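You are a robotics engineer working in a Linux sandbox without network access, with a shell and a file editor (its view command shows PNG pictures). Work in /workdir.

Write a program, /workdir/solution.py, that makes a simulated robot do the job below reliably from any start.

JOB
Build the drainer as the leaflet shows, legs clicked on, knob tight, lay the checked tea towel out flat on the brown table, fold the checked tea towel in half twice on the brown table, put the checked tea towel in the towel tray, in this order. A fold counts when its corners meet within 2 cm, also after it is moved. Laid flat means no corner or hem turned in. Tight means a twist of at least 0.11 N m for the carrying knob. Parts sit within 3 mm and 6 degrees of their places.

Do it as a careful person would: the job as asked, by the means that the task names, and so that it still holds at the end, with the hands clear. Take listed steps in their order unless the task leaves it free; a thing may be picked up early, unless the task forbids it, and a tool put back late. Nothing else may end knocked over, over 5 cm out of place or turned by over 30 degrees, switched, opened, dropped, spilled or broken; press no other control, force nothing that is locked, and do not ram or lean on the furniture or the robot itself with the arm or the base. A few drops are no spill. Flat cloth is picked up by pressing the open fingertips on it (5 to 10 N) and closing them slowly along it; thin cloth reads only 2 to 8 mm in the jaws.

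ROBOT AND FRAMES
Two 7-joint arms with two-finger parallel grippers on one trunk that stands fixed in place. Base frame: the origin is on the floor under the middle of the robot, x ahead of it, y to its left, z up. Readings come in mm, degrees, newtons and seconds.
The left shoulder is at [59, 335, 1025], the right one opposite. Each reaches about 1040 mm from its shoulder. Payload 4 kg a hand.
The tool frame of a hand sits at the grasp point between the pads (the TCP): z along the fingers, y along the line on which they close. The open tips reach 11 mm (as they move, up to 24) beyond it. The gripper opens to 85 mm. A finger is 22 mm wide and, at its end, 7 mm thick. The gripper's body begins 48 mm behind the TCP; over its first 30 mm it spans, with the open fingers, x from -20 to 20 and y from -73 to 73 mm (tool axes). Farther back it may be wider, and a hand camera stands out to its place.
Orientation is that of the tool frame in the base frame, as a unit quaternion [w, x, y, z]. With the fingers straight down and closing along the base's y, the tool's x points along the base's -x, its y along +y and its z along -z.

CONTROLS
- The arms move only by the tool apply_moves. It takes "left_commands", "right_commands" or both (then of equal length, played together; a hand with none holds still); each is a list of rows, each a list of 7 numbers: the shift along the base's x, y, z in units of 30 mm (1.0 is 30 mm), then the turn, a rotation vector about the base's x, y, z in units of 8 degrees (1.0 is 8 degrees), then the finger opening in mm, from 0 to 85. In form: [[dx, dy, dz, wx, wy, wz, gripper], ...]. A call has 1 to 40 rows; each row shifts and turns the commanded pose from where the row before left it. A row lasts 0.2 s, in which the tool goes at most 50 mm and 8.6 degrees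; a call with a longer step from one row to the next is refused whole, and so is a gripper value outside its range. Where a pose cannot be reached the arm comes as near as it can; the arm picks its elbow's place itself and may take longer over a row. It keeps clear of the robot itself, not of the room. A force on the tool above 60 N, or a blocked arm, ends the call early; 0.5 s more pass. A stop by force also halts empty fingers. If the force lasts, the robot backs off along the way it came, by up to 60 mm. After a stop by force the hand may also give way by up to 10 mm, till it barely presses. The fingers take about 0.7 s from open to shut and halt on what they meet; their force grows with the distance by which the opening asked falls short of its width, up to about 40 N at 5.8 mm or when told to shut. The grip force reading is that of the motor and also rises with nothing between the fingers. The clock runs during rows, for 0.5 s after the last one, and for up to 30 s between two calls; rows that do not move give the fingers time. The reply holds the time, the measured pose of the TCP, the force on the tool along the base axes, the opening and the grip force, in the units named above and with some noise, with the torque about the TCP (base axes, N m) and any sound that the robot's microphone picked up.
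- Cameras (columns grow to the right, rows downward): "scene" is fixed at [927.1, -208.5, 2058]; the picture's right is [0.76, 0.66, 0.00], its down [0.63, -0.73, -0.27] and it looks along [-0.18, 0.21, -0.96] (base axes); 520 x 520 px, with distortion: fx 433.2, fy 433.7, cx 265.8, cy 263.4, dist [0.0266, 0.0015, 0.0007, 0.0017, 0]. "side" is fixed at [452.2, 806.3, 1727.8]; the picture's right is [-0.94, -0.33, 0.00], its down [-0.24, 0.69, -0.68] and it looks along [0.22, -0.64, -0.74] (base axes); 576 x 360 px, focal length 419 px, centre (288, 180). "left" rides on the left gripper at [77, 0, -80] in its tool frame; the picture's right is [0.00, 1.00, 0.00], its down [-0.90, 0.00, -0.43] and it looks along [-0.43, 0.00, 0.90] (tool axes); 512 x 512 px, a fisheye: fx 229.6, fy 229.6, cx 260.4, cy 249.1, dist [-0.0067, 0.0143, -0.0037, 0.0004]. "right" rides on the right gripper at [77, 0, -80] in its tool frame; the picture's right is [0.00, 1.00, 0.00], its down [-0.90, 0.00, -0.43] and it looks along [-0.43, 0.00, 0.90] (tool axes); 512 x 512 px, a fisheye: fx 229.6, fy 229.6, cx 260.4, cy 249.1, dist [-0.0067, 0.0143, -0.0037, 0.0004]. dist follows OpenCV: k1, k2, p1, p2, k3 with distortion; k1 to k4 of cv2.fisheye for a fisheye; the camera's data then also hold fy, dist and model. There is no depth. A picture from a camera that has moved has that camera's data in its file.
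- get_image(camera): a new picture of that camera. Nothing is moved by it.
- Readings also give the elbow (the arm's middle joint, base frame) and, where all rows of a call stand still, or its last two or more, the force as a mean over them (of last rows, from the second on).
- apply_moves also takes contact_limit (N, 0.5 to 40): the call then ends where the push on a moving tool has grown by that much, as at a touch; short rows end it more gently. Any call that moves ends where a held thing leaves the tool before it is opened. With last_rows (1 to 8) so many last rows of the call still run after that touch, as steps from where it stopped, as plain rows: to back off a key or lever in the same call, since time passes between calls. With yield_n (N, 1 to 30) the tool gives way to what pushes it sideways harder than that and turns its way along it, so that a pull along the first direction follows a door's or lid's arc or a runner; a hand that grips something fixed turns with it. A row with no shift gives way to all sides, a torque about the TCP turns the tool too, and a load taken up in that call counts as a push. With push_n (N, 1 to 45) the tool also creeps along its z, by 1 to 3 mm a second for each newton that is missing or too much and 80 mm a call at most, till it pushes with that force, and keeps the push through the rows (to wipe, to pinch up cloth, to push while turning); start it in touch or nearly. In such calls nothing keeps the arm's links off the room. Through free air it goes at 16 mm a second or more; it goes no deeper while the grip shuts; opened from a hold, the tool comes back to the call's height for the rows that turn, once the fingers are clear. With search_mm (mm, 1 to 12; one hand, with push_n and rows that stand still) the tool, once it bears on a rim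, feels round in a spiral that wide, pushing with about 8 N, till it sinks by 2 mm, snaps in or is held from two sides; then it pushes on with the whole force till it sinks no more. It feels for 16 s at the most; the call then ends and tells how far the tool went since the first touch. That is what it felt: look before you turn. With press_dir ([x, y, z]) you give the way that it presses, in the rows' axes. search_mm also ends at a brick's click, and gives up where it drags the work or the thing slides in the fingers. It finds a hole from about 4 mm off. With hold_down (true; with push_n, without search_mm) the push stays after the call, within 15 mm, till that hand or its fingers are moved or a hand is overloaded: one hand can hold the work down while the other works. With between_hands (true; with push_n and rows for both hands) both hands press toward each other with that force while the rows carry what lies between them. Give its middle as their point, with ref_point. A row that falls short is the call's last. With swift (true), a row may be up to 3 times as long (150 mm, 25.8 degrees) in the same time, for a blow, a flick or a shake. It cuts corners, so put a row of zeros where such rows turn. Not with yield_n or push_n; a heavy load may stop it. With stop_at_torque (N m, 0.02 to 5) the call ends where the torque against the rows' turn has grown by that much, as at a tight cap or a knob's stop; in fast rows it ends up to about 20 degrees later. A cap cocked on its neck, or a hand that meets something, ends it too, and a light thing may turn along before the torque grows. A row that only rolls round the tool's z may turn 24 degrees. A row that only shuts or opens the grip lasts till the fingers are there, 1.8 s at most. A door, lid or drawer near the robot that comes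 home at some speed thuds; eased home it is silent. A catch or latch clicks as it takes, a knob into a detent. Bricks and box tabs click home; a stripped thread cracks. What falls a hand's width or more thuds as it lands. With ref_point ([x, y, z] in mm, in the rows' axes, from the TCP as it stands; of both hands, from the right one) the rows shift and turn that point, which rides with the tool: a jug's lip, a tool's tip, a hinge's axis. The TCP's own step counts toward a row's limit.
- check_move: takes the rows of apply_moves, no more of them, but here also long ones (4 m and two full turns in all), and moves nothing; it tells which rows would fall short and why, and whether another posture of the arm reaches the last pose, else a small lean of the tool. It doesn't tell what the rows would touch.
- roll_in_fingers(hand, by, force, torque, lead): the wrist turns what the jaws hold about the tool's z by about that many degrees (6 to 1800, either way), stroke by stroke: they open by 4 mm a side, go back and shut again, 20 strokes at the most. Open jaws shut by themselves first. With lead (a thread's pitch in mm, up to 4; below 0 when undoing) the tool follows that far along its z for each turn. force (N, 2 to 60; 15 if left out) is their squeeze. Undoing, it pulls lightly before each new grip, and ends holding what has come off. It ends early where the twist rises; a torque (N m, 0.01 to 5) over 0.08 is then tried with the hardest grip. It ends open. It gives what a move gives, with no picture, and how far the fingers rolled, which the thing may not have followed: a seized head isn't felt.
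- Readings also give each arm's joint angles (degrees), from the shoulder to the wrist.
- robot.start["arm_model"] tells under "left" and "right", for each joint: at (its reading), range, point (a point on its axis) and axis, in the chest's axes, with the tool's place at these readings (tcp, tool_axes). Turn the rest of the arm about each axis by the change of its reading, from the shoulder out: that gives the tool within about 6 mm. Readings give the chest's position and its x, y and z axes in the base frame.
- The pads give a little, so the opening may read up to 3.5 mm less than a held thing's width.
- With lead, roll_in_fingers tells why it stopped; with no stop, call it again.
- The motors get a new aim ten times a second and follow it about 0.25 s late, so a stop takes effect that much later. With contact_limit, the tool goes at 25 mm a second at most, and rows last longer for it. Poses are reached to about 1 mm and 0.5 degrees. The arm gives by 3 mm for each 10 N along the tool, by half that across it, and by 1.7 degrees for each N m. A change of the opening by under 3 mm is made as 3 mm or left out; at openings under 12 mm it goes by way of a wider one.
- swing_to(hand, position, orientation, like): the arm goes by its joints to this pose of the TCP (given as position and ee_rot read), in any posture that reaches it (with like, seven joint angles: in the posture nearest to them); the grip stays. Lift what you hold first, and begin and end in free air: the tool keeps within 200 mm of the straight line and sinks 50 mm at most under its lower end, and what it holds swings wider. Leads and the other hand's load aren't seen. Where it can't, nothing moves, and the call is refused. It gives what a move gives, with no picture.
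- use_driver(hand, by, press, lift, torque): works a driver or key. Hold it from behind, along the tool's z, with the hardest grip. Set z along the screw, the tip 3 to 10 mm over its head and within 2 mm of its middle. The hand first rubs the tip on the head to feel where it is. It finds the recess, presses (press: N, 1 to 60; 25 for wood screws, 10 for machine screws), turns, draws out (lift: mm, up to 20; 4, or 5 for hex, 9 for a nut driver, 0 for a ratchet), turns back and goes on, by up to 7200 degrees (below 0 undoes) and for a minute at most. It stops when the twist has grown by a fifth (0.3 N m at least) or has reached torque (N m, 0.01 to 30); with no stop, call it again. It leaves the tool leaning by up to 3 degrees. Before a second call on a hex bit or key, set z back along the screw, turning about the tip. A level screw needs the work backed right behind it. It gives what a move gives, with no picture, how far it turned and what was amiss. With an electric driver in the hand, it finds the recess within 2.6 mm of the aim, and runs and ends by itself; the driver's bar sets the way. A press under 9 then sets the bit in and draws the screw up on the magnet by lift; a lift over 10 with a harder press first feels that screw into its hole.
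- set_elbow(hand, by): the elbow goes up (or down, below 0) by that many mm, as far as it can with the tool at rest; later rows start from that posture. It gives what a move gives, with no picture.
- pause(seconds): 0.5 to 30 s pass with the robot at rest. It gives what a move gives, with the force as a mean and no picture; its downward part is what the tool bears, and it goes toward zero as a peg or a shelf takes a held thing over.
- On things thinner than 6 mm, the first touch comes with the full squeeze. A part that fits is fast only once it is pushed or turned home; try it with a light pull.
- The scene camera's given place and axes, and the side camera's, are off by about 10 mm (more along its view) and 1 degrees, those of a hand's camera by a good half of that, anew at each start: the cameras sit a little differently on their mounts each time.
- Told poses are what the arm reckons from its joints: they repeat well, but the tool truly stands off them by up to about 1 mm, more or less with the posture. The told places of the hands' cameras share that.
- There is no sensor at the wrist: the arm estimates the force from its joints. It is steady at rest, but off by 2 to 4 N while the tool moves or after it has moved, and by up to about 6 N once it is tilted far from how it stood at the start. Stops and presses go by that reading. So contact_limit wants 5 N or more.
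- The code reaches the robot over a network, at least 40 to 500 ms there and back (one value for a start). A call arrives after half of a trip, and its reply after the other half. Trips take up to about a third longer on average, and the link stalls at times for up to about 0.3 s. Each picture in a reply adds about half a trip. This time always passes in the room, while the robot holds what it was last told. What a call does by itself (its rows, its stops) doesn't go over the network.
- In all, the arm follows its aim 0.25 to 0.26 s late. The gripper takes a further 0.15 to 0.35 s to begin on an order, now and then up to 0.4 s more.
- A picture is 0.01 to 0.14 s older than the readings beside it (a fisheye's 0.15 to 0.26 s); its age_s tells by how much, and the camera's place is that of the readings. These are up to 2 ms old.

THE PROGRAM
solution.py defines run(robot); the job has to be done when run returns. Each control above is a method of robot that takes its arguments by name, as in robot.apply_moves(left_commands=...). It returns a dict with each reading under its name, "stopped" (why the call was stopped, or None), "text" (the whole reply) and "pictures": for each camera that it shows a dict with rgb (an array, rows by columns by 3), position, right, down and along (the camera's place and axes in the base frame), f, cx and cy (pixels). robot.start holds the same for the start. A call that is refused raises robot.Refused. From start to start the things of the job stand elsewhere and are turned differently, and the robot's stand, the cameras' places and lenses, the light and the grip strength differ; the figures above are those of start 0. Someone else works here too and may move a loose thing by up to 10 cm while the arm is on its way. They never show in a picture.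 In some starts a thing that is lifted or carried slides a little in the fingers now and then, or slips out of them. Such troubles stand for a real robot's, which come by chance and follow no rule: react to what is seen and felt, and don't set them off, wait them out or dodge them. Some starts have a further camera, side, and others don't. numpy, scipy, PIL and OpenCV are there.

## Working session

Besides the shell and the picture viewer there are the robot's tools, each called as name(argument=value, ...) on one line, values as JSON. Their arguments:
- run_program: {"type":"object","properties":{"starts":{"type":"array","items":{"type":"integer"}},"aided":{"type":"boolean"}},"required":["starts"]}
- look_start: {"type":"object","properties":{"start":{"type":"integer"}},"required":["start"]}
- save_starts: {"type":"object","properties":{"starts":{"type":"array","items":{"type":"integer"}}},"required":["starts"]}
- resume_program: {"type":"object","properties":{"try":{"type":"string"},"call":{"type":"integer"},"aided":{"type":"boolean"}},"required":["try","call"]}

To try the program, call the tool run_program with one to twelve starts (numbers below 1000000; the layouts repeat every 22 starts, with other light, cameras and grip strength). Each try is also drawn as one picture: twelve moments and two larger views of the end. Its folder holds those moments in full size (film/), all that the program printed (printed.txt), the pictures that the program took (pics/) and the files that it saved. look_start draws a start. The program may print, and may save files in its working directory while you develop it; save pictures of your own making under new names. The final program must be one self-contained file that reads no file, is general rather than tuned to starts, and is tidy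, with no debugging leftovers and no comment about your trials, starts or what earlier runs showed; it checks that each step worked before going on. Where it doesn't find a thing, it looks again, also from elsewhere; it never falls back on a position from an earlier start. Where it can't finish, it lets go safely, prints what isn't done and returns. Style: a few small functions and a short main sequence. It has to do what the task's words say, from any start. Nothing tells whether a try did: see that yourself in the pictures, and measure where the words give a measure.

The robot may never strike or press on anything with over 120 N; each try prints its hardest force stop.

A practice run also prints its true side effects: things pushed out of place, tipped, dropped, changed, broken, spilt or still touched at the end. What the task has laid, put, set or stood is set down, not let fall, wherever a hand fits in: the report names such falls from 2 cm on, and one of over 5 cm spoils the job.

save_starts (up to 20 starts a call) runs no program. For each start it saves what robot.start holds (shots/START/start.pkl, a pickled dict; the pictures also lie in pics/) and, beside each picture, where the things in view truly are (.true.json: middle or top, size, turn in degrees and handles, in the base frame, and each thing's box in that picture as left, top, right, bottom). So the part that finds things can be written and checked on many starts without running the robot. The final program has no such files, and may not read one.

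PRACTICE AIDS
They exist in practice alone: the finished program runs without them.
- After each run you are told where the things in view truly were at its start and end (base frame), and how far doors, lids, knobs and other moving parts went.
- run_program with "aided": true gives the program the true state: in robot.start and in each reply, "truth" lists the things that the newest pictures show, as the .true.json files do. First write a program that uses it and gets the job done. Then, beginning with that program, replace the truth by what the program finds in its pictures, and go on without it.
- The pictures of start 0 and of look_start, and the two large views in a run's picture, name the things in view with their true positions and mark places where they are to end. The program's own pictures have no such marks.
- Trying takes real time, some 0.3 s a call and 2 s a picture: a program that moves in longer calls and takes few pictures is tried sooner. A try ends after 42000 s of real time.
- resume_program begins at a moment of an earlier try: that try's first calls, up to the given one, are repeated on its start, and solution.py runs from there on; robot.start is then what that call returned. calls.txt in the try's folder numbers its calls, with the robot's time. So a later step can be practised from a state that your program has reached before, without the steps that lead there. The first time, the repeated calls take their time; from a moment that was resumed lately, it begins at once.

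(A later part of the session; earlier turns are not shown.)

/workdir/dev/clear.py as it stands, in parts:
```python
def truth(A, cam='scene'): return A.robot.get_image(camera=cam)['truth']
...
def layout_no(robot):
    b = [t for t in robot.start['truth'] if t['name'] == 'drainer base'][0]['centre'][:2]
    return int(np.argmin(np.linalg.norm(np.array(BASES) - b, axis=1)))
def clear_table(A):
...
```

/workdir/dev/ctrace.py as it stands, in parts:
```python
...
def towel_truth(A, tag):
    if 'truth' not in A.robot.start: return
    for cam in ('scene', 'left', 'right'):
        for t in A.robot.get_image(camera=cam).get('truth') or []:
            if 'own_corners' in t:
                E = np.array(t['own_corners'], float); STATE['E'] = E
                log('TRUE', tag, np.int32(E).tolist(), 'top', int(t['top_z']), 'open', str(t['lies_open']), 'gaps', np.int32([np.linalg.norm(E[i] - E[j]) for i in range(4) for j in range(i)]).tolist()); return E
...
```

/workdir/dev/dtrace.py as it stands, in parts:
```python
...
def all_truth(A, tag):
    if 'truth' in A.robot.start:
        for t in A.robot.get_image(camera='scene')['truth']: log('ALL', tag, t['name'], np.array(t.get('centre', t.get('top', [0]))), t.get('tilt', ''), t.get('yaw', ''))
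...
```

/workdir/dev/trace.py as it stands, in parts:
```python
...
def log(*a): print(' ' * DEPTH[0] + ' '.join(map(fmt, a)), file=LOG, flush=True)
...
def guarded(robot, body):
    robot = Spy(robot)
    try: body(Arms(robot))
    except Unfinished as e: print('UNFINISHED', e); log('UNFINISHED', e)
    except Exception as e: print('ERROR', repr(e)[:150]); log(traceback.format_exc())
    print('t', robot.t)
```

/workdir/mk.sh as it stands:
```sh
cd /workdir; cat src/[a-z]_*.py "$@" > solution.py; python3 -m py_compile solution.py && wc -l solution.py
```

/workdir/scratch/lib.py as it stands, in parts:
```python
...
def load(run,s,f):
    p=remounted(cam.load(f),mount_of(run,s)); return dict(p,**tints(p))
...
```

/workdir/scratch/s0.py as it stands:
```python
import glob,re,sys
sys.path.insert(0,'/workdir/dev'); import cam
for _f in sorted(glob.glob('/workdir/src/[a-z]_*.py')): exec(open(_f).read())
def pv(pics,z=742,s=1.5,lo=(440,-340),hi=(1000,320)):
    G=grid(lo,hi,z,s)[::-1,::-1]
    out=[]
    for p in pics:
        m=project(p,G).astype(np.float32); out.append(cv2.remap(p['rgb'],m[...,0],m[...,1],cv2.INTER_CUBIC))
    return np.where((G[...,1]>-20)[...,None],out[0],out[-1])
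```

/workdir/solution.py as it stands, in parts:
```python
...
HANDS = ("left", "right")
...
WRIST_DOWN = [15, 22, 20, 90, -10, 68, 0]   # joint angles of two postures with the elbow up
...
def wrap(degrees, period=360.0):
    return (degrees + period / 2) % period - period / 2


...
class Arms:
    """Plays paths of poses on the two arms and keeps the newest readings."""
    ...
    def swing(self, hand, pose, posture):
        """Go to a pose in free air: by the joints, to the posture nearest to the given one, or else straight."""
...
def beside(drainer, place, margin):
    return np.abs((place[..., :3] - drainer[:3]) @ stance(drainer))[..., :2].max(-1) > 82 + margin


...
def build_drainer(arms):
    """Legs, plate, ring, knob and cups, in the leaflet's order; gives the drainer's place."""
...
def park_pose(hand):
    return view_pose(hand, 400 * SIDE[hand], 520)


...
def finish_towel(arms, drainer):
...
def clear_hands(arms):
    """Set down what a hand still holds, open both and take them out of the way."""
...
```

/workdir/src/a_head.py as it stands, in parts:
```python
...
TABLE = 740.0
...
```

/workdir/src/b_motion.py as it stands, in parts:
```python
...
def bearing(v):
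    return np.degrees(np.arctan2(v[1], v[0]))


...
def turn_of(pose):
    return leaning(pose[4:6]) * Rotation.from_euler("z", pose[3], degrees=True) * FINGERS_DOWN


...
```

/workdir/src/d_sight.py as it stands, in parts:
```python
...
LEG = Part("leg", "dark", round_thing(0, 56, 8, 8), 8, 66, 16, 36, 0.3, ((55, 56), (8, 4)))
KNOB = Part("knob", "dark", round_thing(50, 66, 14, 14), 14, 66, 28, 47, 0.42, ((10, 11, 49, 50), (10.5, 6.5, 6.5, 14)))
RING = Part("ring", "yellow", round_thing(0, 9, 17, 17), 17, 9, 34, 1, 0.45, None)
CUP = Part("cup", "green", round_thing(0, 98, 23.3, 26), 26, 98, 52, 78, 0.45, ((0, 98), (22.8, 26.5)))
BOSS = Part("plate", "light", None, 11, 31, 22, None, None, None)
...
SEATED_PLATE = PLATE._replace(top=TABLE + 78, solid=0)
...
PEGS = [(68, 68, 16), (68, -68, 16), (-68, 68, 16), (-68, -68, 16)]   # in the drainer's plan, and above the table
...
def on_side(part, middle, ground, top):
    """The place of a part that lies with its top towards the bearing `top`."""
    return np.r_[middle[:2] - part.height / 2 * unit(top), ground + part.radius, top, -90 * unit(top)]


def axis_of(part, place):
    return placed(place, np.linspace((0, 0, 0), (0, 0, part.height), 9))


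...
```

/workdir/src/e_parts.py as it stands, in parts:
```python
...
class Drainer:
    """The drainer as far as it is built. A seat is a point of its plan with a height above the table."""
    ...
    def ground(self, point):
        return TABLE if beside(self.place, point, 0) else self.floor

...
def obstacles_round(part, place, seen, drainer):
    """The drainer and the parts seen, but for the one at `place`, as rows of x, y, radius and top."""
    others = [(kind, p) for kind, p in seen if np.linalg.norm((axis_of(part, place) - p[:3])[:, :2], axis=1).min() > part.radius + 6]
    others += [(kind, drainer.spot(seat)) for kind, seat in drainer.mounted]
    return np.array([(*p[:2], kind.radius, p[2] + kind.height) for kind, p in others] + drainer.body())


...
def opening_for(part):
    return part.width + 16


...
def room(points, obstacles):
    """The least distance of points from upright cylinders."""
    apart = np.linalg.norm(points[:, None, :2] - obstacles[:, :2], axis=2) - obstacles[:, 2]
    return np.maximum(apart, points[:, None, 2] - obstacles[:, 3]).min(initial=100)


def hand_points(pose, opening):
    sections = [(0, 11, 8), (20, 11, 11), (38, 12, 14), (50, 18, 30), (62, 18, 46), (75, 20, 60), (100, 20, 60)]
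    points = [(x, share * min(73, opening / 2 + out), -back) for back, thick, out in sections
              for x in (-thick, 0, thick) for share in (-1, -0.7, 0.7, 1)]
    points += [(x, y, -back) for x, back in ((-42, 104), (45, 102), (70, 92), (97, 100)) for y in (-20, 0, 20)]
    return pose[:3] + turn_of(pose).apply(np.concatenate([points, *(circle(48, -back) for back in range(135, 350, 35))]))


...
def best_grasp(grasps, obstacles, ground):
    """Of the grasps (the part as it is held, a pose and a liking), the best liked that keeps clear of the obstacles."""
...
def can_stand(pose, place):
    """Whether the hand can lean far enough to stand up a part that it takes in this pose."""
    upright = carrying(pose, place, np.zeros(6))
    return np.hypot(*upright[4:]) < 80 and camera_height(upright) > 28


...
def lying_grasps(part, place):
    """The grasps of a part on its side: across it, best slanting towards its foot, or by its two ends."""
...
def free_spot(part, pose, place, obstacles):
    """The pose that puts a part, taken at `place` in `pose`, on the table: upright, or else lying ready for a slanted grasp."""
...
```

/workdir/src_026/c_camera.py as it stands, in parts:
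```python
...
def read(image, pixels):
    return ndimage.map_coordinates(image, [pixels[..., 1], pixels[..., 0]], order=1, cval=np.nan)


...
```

```bash
cd /workdir; cat scratch/f1.py; cat scratch/t10.py
```

```text
exec(open('/workdir/scratch/lib.py').read())
def cases():
    out=[]
    for s in (201,202,205,206,209,211):
        P=pics_of('027',s); last=None; part=None; seen=set()
        for l in open(f'/workdir/runs/027_start{s}/log.txt'):
            if m:=re.search(r'#(\d+) pic \d+ left',l): last=int(m[1])
            if m:=re.search(r'> find_stray +(\w+)',l): part=m[1]
            if m:=re.search(r'= fallen (\[\S+\])',l): got=(last,np.array(eval(m[1])))
            if m:=re.search(r'< find_stray \((\[\S+\]),',l):
                pl=np.array(eval(m[1]))
                key=tuple(np.round(pl[:2]/8))
                if pl[4:].any() and key not in seen and not(s==209 and seen): seen.add(key); out.append((s,part,got[0],P[got[0]],pl))
    return out
if __name__=='__main__':
    ims=[]
    for s,part,c,f,pl in cases():
        p=load('027',s,f); K={'leg':LEG,'knob':KNOB}[part]; ax=axis_of(K,pl); m=ax.mean(0); t=unit(pl[3])
        g=grid((-55,-30),(55,30),0,.33); pts=m+np.dstack([g[...,:1]*t+g[...,1:2]*unit(pl[3]+90),0*g[...,0]])
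        im=np.uint8(np.clip(np.nan_to_num(np.dstack([sample(p,p['rgb'][...,k].astype(float),pts) for k in range(3)])).transpose(1,0,2)*1.5,0,255)).copy()
        cv2.putText(im,f'{s} {part} {c}',(3,13),0,.5,(255,255,0),1); d=np.nan_to_num(sample(p,p['dark'],pts)).T
        ims.append(np.vstack([im,np.dstack([np.uint8(d*255)]*3)]))
    save(ims,5)
import sys; sys.path.insert(0,'/workdir/dev')
exec(open('/workdir/scratch/s0.py').read())
from fake import Fake
for by in (340,420):
  for plate in ([715,by,790,5,-28,2],[615,by,828,3,1,0],[640,by+10,795,10,25,5],[640,by-30,800,0,-10,25],[640,by+30,800,0,-10,-25],[760,by,752,0,-6,0],[690,by,800,0,-42,0]):
    R=Fake(3); A=Arms(R)
    for h in HANDS: A.swing(h,park_pose(h),WRIST_DOWN)
    A.picture=lambda h:None
    tilted_plate=lambda *a:np.array(plate,float)
    got=[]
    def grasp(arms,part):
        got.append(arms.aim['left'].copy()); rise(arms,arms.aim['left'][2]+110); return True
    D=Drainer(np.array([612.,by,756,4,0,0])); recover_plate(A,D,np.array([815.,by-20,746,-6,0,0]))
    print(plate,[np.int32(g).tolist() for g in got],np.int32(A.aim['left']).tolist())
```

```bash
cd /workdir && cat scratch/s0.py; grep -n "ALL lost" runs/027_start209/log.txt | head -14; grep -n "< find_stray" runs/027_start209/log.txt runs/027_start206/log.txt | cut -c1-160 | head -30
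```

```text
import glob,re,sys
sys.path.insert(0,'/workdir/dev'); import cam
for _f in sorted(glob.glob('/workdir/src/[a-z]_*.py')): exec(open(_f).read())
def pv(pics,z=742,s=1.5,lo=(440,-340),hi=(1000,320)):
    G=grid(lo,hi,z,s)[::-1,::-1]
    out=[]
    for p in pics:
        m=project(p,G).astype(np.float32); out.append(cv2.remap(p['rgb'],m[...,0],m[...,1],cv2.INTER_CUBIC))
    return np.where((G[...,1]>-20)[...,None],out[0],out[-1])
299:  ALL lost drainer base [612.0,367.0,754.0] 0 -81.00
300:  ALL lost hole plate [612.0,368.0,828.0] 0 -81.00
301:  ALL lost cutlery cup [720.0,170.0,789.0] 0 -75.00
302:  ALL lost cutlery cup [627.0,128.0,789.0] 0 -72.00
303:  ALL lost cutlery cup [728.0,85.0,789.0] 0 -84.00
304:  ALL lost cutlery cup [653.0,-91.0,789.0] 0 -52.00
305:  ALL lost marker ring [612.0,368.0,823.0] 0 -60.00
306:  ALL lost drainer leg [668.0,445.0,789.0] 0 -72.00
307:  ALL lost drainer leg [690.0,311.0,789.0] 0 -29.00
308:  ALL lost drainer leg [534.0,423.0,789.0] 0 -101.00
309:  ALL lost drainer leg [556.0,289.0,789.0] 0 -91.00
310:  ALL lost carrying knob [677.0,272.0,753.0] 86 -89.00
311:  ALL lost checked tea towel [820.0,-42.0,759.0]  
312:  ALL lost brown table [810.0,-10.0,740.0]  -90.00
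runs/027_start209/log.txt:331:   < find_stray ([643.1,271.0,754.0,0.0,-90.0,-0.0],<88>)
runs/027_start209/log.txt:372:   < find_stray ([644.6,271.2,754.0,5.0,-89.7,-7.8],<84>)
runs/027_start209/log.txt:398:   < find_stray ([644.3,271.3,754.0,5.0,-89.7,-7.8],<88>)
runs/027_start209/log.txt:424:   < find_stray ([643.7,271.2,754.0,5.0,-89.7,-7.8],<84>)
runs/027_start209/log.txt:450:   < find_stray ([644.3,270.7,754.0,5.0,-89.7,-7.8],<84>)
runs/027_start209/log.txt:476:   < find_stray ([644.8,271.5,754.0,5.0,-89.7,-7.8],<88>)
runs/027_start209/log.txt:573:   < find_stray ([645.0,271.6,754.0,5.0,-89.7,-7.8],<88>)
runs/027_start209/log.txt:599:   < find_stray ([644.6,270.6,754.0,5.0,-89.7,-7.8],<84>)
runs/027_start209/log.txt:625:   < find_stray ([644.5,270.7,754.0,5.0,-89.7,-7.8],<88>)
runs/027_start209/log.txt:651:   < find_stray ([644.0,271.4,754.0,5.0,-89.7,-7.8],<88>)
runs/027_start209/log.txt:677:   < find_stray ([644.3,271.1,754.0,5.0,-89.7,-7.8],<88>)
runs/027_start209/log.txt:703:   < find_stray ([644.6,271.3,754.0,5.0,-89.7,-7.8],<88>)
runs/027_start209/log.txt:800:   < find_stray ([644.2,271.0,754.0,5.0,-89.7,-7.8],<84>)
runs/027_start209/log.txt:826:   < find_stray ([644.3,271.2,754.0,5.0,-89.7,-7.8],<84>)
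runs/027_start209/log.txt:852:   < find_stray ([643.4,271.3,754.0,5.0,-89.7,-7.8],<84>)
runs/027_start209/log.txt:878:   < find_stray ([644.3,271.7,754.0,5.0,-89.7,-7.8],<84>)
runs/027_start209/log.txt:904:   < find_stray ([644.2,270.8,754.0,5.0,-89.7,-7.8],<84>)
runs/027_start209/log.txt:930:   < find_stray ([644.4,271.2,754.0,5.0,-89.7,-7.8],<84>)
runs/027_start209/log.txt:1027:   < find_stray ([643.7,270.6,754.0,5.0,-89.7,-7.8],<88>)
runs/027_start209/log.txt:1053:   < find_stray ([643.4,270.9,754.0,5.0,-89.7,-7.8],<84>)
runs/027_start209/log.txt:1079:   < find_stray ([644.5,271.1,754.0,5.0,-89.7,-7.8],<84>)
runs/027_start209/log.txt:1105:   < find_stray ([643.8,270.6,754.0,5.0,-89.7,-7.8],<84>)
runs/027_start209/log.txt:1131:   < find_stray ([643.8,270.7,754.0,5.0,-89.7,-7.8],<84>)
runs/027_start209/log.txt:1157:   < find_stray ([644.1,270.8,754.0,5.0,-89.7,-7.8],<88>)
runs/027_start209/log.txt:1254:   < find_stray ([643.6,271.0,754.0,5.0,-89.7,-7.8],<84>)
runs/027_start209/log.txt:1280:   < find_stray ([643.9,270.4,754.0,5.0,-89.7,-7.8],<88>)
runs/027_start209/log.txt:1306:   < find_stray ([644.6,271.1,754.0,5.0,-89.7,-7.8],<84>)
runs/027_start209/log.txt:1332:   < find_stray ([643.7,271.1,754.0,5.0,-89.7,-7.8],<88>)
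runs/027_start209/log.txt:1358:   < find_stray ([643.6,271.2,754.0,5.0,-89.7,-7.8],<84>)
runs/027_start209/log.txt:1384:   < find_stray ([643.5,271.2,754.0,5.0,-89.7,-7.8],<88>)
```

```bash
cd /workdir && cat > scratch/g1.py <<'E'
exec(open('/workdir/scratch/lib.py').read())
import time
D=Drainer(np.array([612.,367,756,9,0,0])); D.slab=SEATED_PLATE; D.place[2]=818; D.floor=818
D.mounted=[(LEG,p) for p in PEGS]+[(BOSS,(0,0,72)),(RING,(0,0,78))]
seen=[(CUP,np.array([x,y,740.,0,0,0])) for x,y in ((720,170),(627,128),(728,85),(653,-91))]
def trial(part,place,seen,D):
    for k in range(4):
        t=time.time(); ob=obstacles_round(part,place,seen,D)
        held,pose=best_grasp(lying_grasps(part,place),ob,D.ground(axis_of(part,place).mean(0)))
        clear=room(hand_points(pose,opening_for(held)),ob[ob[:,3]>D.ground(axis_of(part,place).mean(0))])
        goal=free_spot(held,pose,place,ob); ok=can_stand(pose,place)
        T=Rotation.from_matrix(turn_of(goal).as_matrix()@turn_of(pose).inv().as_matrix())
        ax=goal[:3]+T.apply(axis_of(part,place)-pose[:3])
        print(k,np.int32(place),'w',held.width,np.int32(pose),'clear %.1f'%clear,'stand',ok,'goal',np.int32(goal),'axis',np.int32(ax[0]),np.int32(ax[-1]),'%.1fs'%(time.time()-t))
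        if ok: break
        place=on_side(part,ax.mean(0),TABLE,bearing(ax[-1]-ax[0]))
trial(KNOB,np.array([644.3,271.3,754,5,-89.7,-7.8]),seen,D)
trial(KNOB,on_side(KNOB,np.array([677,272.]),740,185),seen,D)
D2=Drainer(np.array([612.,367,756,9,0,0])); D2.mounted=[(LEG,p) for p in PEGS[:2]]
for xy,top,z in (((612,367),30,748),((640,400),100,748),((600,272),9,740),((660,200),-60,740),((700,380),99,740),((560,200),0,740),((560,200),180,740),((560,200),90,740),((760,300),200,740),((760,300),20,740)):
    print('--',xy,top); trial(LEG,on_side(LEG,np.array(xy,float),z,top),seen[:1],D2)
E
python3 scratch/g1.py
```

```text
0 [644 271 754   5 -89  -7] w 66 [677 271 737 275  -1  11] clear 8.8 stand False goal [557  17 737 150  10  -6] axis [576  44 754] [543 -12 754] 1.6s
1 [ 576   44  754 -120   45   77] w 28 [551   0 747  59  15  25] clear 35.2 stand True goal [636  32 790 200  56  20] axis [630  29 740] [630  30 806] 0.6s
0 [709 274 754 185  89   7] w 66 [677 268 737 275  -1  11] clear 11.0 stand False goal [575  13 737 290  -4  11] axis [605  27 754] [542   4 754] 1.4s
1 [ 605   27  754 -160   84   30] w 28 [557  10 748 200  35  12] clear 73.1 stand True goal [621  31 790  19  48  17] axis [616  30 740] [616  29 806] 0.5s
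-- (612, 367) 30
0 [583 350 756  30 -77 -44] w 16 [622 372 752 210  12   7] clear 23.0 stand False goal [627  41 744 280  -2  14] axis [635  -2 748] [624  62 748] 1.5s
1 [635  -2 748 100  15 -88] w 16 [628  40 747 280   5 -29] clear 33.8 stand True goal [630 142 783 259  10  59] axis [630 142 740] [630 142 806] 0.5s
-- (640, 400) 100
0 [645 367 756 100  15 -88] w 16 [637 411 752 280  -2  14] clear 12.4 stand False goal [627  41 744 280  -2  14] axis [635  -2 748] [624  62 748] 1.5s
1 [635  -2 748 100  15 -88] w 16 [628  41 748 100   6 -37] clear 26.3 stand True goal [629 127 784  80   9  51] axis [630 128 740] [630 128 806] 0.5s
-- (600, 272) 9
0 [567 266 748   9 -88 -14] w 66 [600 266 735  99   0   0] clear 5.0 stand False goal [635  31 735 190   0   0] axis [635  -2 748] [624  62 748] 1.4s
1 [635  -2 748 100  15 -88] w 16 [628  40 747 280   5 -29] clear 33.8 stand True goal [630 142 783 259  10  59] axis [630 142 740] [630 142 806] 0.5s
-- (660, 200) -60
0 [643 228 748 -60 -45  77] w 16 [665 189 747 300  14 -25] clear 11.2 stand False goal [613  32 747 260  -5 -29] axis [621  76 748] [610  11 748] 1.4s
1 [ 621   76  748 -100   15   88] w 16 [614  33 747  79   5  29] clear 100.0 stand True goal [616   1 783 100  10 -59] axis [616   2 740] [616   1 806] 0.5s
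-- (700, 380) 99
0 [705 347 748  99  14 -88] w 66 [705 380 735 189   0   0] clear 0.1 stand False goal [635  31 735 190   0   0] axis [635  -2 748] [624  62 748] 1.2s
1 [635  -2 748 100  15 -88] w 16 [628  40 747 280   5 -29] clear 33.8 stand True goal [630 142 783 259  10  59] axis [630 142 740] [630 142 806] 0.5s
-- (560, 200) 0
0 [527 200 748   0 -90   0] w 16 [571 200 748 178 -15  -9] clear 11.1 stand True goal [629  29 784 210  64  37] axis [630  30 740] [630  29 806] 0.4s
-- (560, 200) 180
0 [593 200 748 180  90   0] w 16 [549 200 741 180   0   0] clear 35.5 stand False goal [619  26 741 200   0   0] axis [661  41 748] [598  18 748] 1.3s
1 [ 661   41  748 -160   84   30] w 16 [620  26 747  20  28  10] clear 100.0 stand True goal [616   1 783  99  10 -59] axis [615   2 740] [616   2 806] 0.4s
-- (560, 200) 90
0 [560 167 748  90   0 -90] w 16 [560 210 747 270   0 -29] clear 23.7 stand True goal [630 142 783 260  10  59] axis [630 142 740] [630 142 806] 0.5s
-- (760, 300) 200
0 [791 311 748 200  84  30] w 16 [750 296 744 200  14   5] clear 12.5 stand False goal [620  26 744 200  14   5] axis [661  41 748] [598  18 748] 1.3s
1 [ 661   41  748 -160   84   30] w 16 [620  26 747  19  28  10] clear 100.0 stand True goal [616   1 783  99  10 -59] axis [616   2 739] [616   1 805] 0.5s
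-- (760, 300) 20
0 [728 288 748  20 -84 -30] w 16 [771 304 744 200  14   5] clear 11.9 stand False goal [627  41 744 280  -2  14] axis [635  -2 748] [624  62 748] 1.3s
1 [635  -2 748  99  15 -88] w 16 [628  41 748  99   6 -37] clear 26.3 stand True goal [629 127 784  79   9  51] axis [630 127 740] [630 127 806] 0.5s
```

```bash
cd /workdir && cat > dev/exp12.py <<'E'
PLANS = [dict(leg=[1, 0, 1, 0, 1, 0, 1, 1, 0], ring=[1]),
         dict(plate=[1], ring=[1, 1], knob=[1, 1, 1]),
         dict(cup=[1, 0, 1, 0, 1, 0, 1, 0]),
         dict(knob=[1], cup=[0, 1, 0, 1, 0, 1, 0])]
def force_drops(plan):
    g0, p0, r0, rp0, s0 = grasp, Arms.play, recover, recover_plate, sink_in
    rng = np.random.default_rng()
    def g(arms, part, *a):
        STATE['drop'] = None
        if not STATE.get('recovering') and plan.get(part.name) and plan[part.name][0] and arms.robot.t < 1600:
            if part is BOSS or not arms.aim['left'][4:].round(0).any():
                STATE['drop'] = [int(rng.integers(1, 11 if part is BOSS else 15)), part]
        return g0(arms, part, *a)
    def sink(arms, *a):
        STATE['drop'] = None
        r = s0(arms, *a)
        if r:
            STATE['cap'] = 2500
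            p = plan.get(STATE.get('part'))
            if p and not p[0]: p.pop(0)
        return r
    def play(self, tracks, **o):
        d = STATE.get('drop')
        if d and self.carried and list(tracks) == ['left']:
            tr = tracks['left']
            if d[0] >= len(tr): d[0] -= len(tr)
            else:
                k, part = d; STATE['drop'] = None; plan[part.name].pop(0); self.carried = None
                log('FORCED DROP', part, np.int32(tr[k][0][:3]))
                p0(self, {'left': tr[:k] + [(p, opening_for(part)) for p, _ in (tr[k:] + tr[-1:] * 2)[:3]]}, **o)
                STATE['cap'] = self.robot.t + 480
                raise Lost
        return p0(self, tracks, **o)
    def guard(f):
        def h(*a):
            STATE['recovering'] = True
            try: return f(*a)
            finally: STATE['recovering'] = False
        return h
    po = put_on
    def put(arms, part, *a):
        STATE['part'] = part.name; return po(arms, part, *a)
    Arms.play = play
    globals().update(grasp=g, recover=guard(r0), recover_plate=guard(rp0), sink_in=sink, put_on=put)
def run(robot):
    k = layout_no(robot)
    def body(arms):
        STATE['cap'] = 2500; force_drops(PLANS[(k - 14) % 22 % 4])
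        for hand in HANDS: arms.swing(hand, park_pose(hand), WRIST_DOWN)
        try:
            drainer = build_drainer(arms); print('built', arms.robot.t); all_truth(arms, 'built')
        except (Unfinished, TimeoutError) as e:
            STATE['cap'] = 2500; STATE['drop'] = None; print('drainer failed', e, arms.robot.t); log('UNFINISHED', e); all_truth(arms, 'failed')
            clear_hands(arms)
            if arms.robot.t > 1900: return
            b = [t for t in truth(arms) if t['name'] == 'drainer base'][0]
            drainer = np.r_[b['centre'][:2], 818, wrap(b['yaw'], 90), 0, 0]
            arms.robot.start['truth'] = [t for t in truth(arms) if t['centre'][2] > 735 and beside(drainer, np.array(t['centre']), 25)]
            clear_table(arms)
            for hand in HANDS: arms.swing(hand, park_pose(hand), WRIST_DOWN)
        STATE['cap'] = min(2600, arms.robot.t + 750)
        finish_towel(arms, drainer); clear_hands(arms); print('towel done'); log('DONE'); towel_truth(arms, 'done')
    guarded(robot, body)
E
sh mk.sh dev/trace.py dev/dtrace.py dev/ctrace.py dev/clear.py dev/exp12.py; python3 -m pyflakes solution.py 2>/dev/null | head; python3 - <<'E'
import json
T=json.load(open('/workdir/shots/3/pics/000_scene.true.json'))['things']
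print([t for t in T if t['name']=='drainer base'])
E
```

```text
1708 solution.py
[{'name': 'drainer base', 'centre': [618.0, 369.0, 754.0], 'size': [164.0, 164.0, 28.0], 'yaw': -92.0, 'tilt': 0, 'foot_top_z': [740.0, 768.0], 'box': [279, 172, 350, 239]}]
```

```bash
cd /workdir && cp -r src src_028
```

```text
(no output)
```

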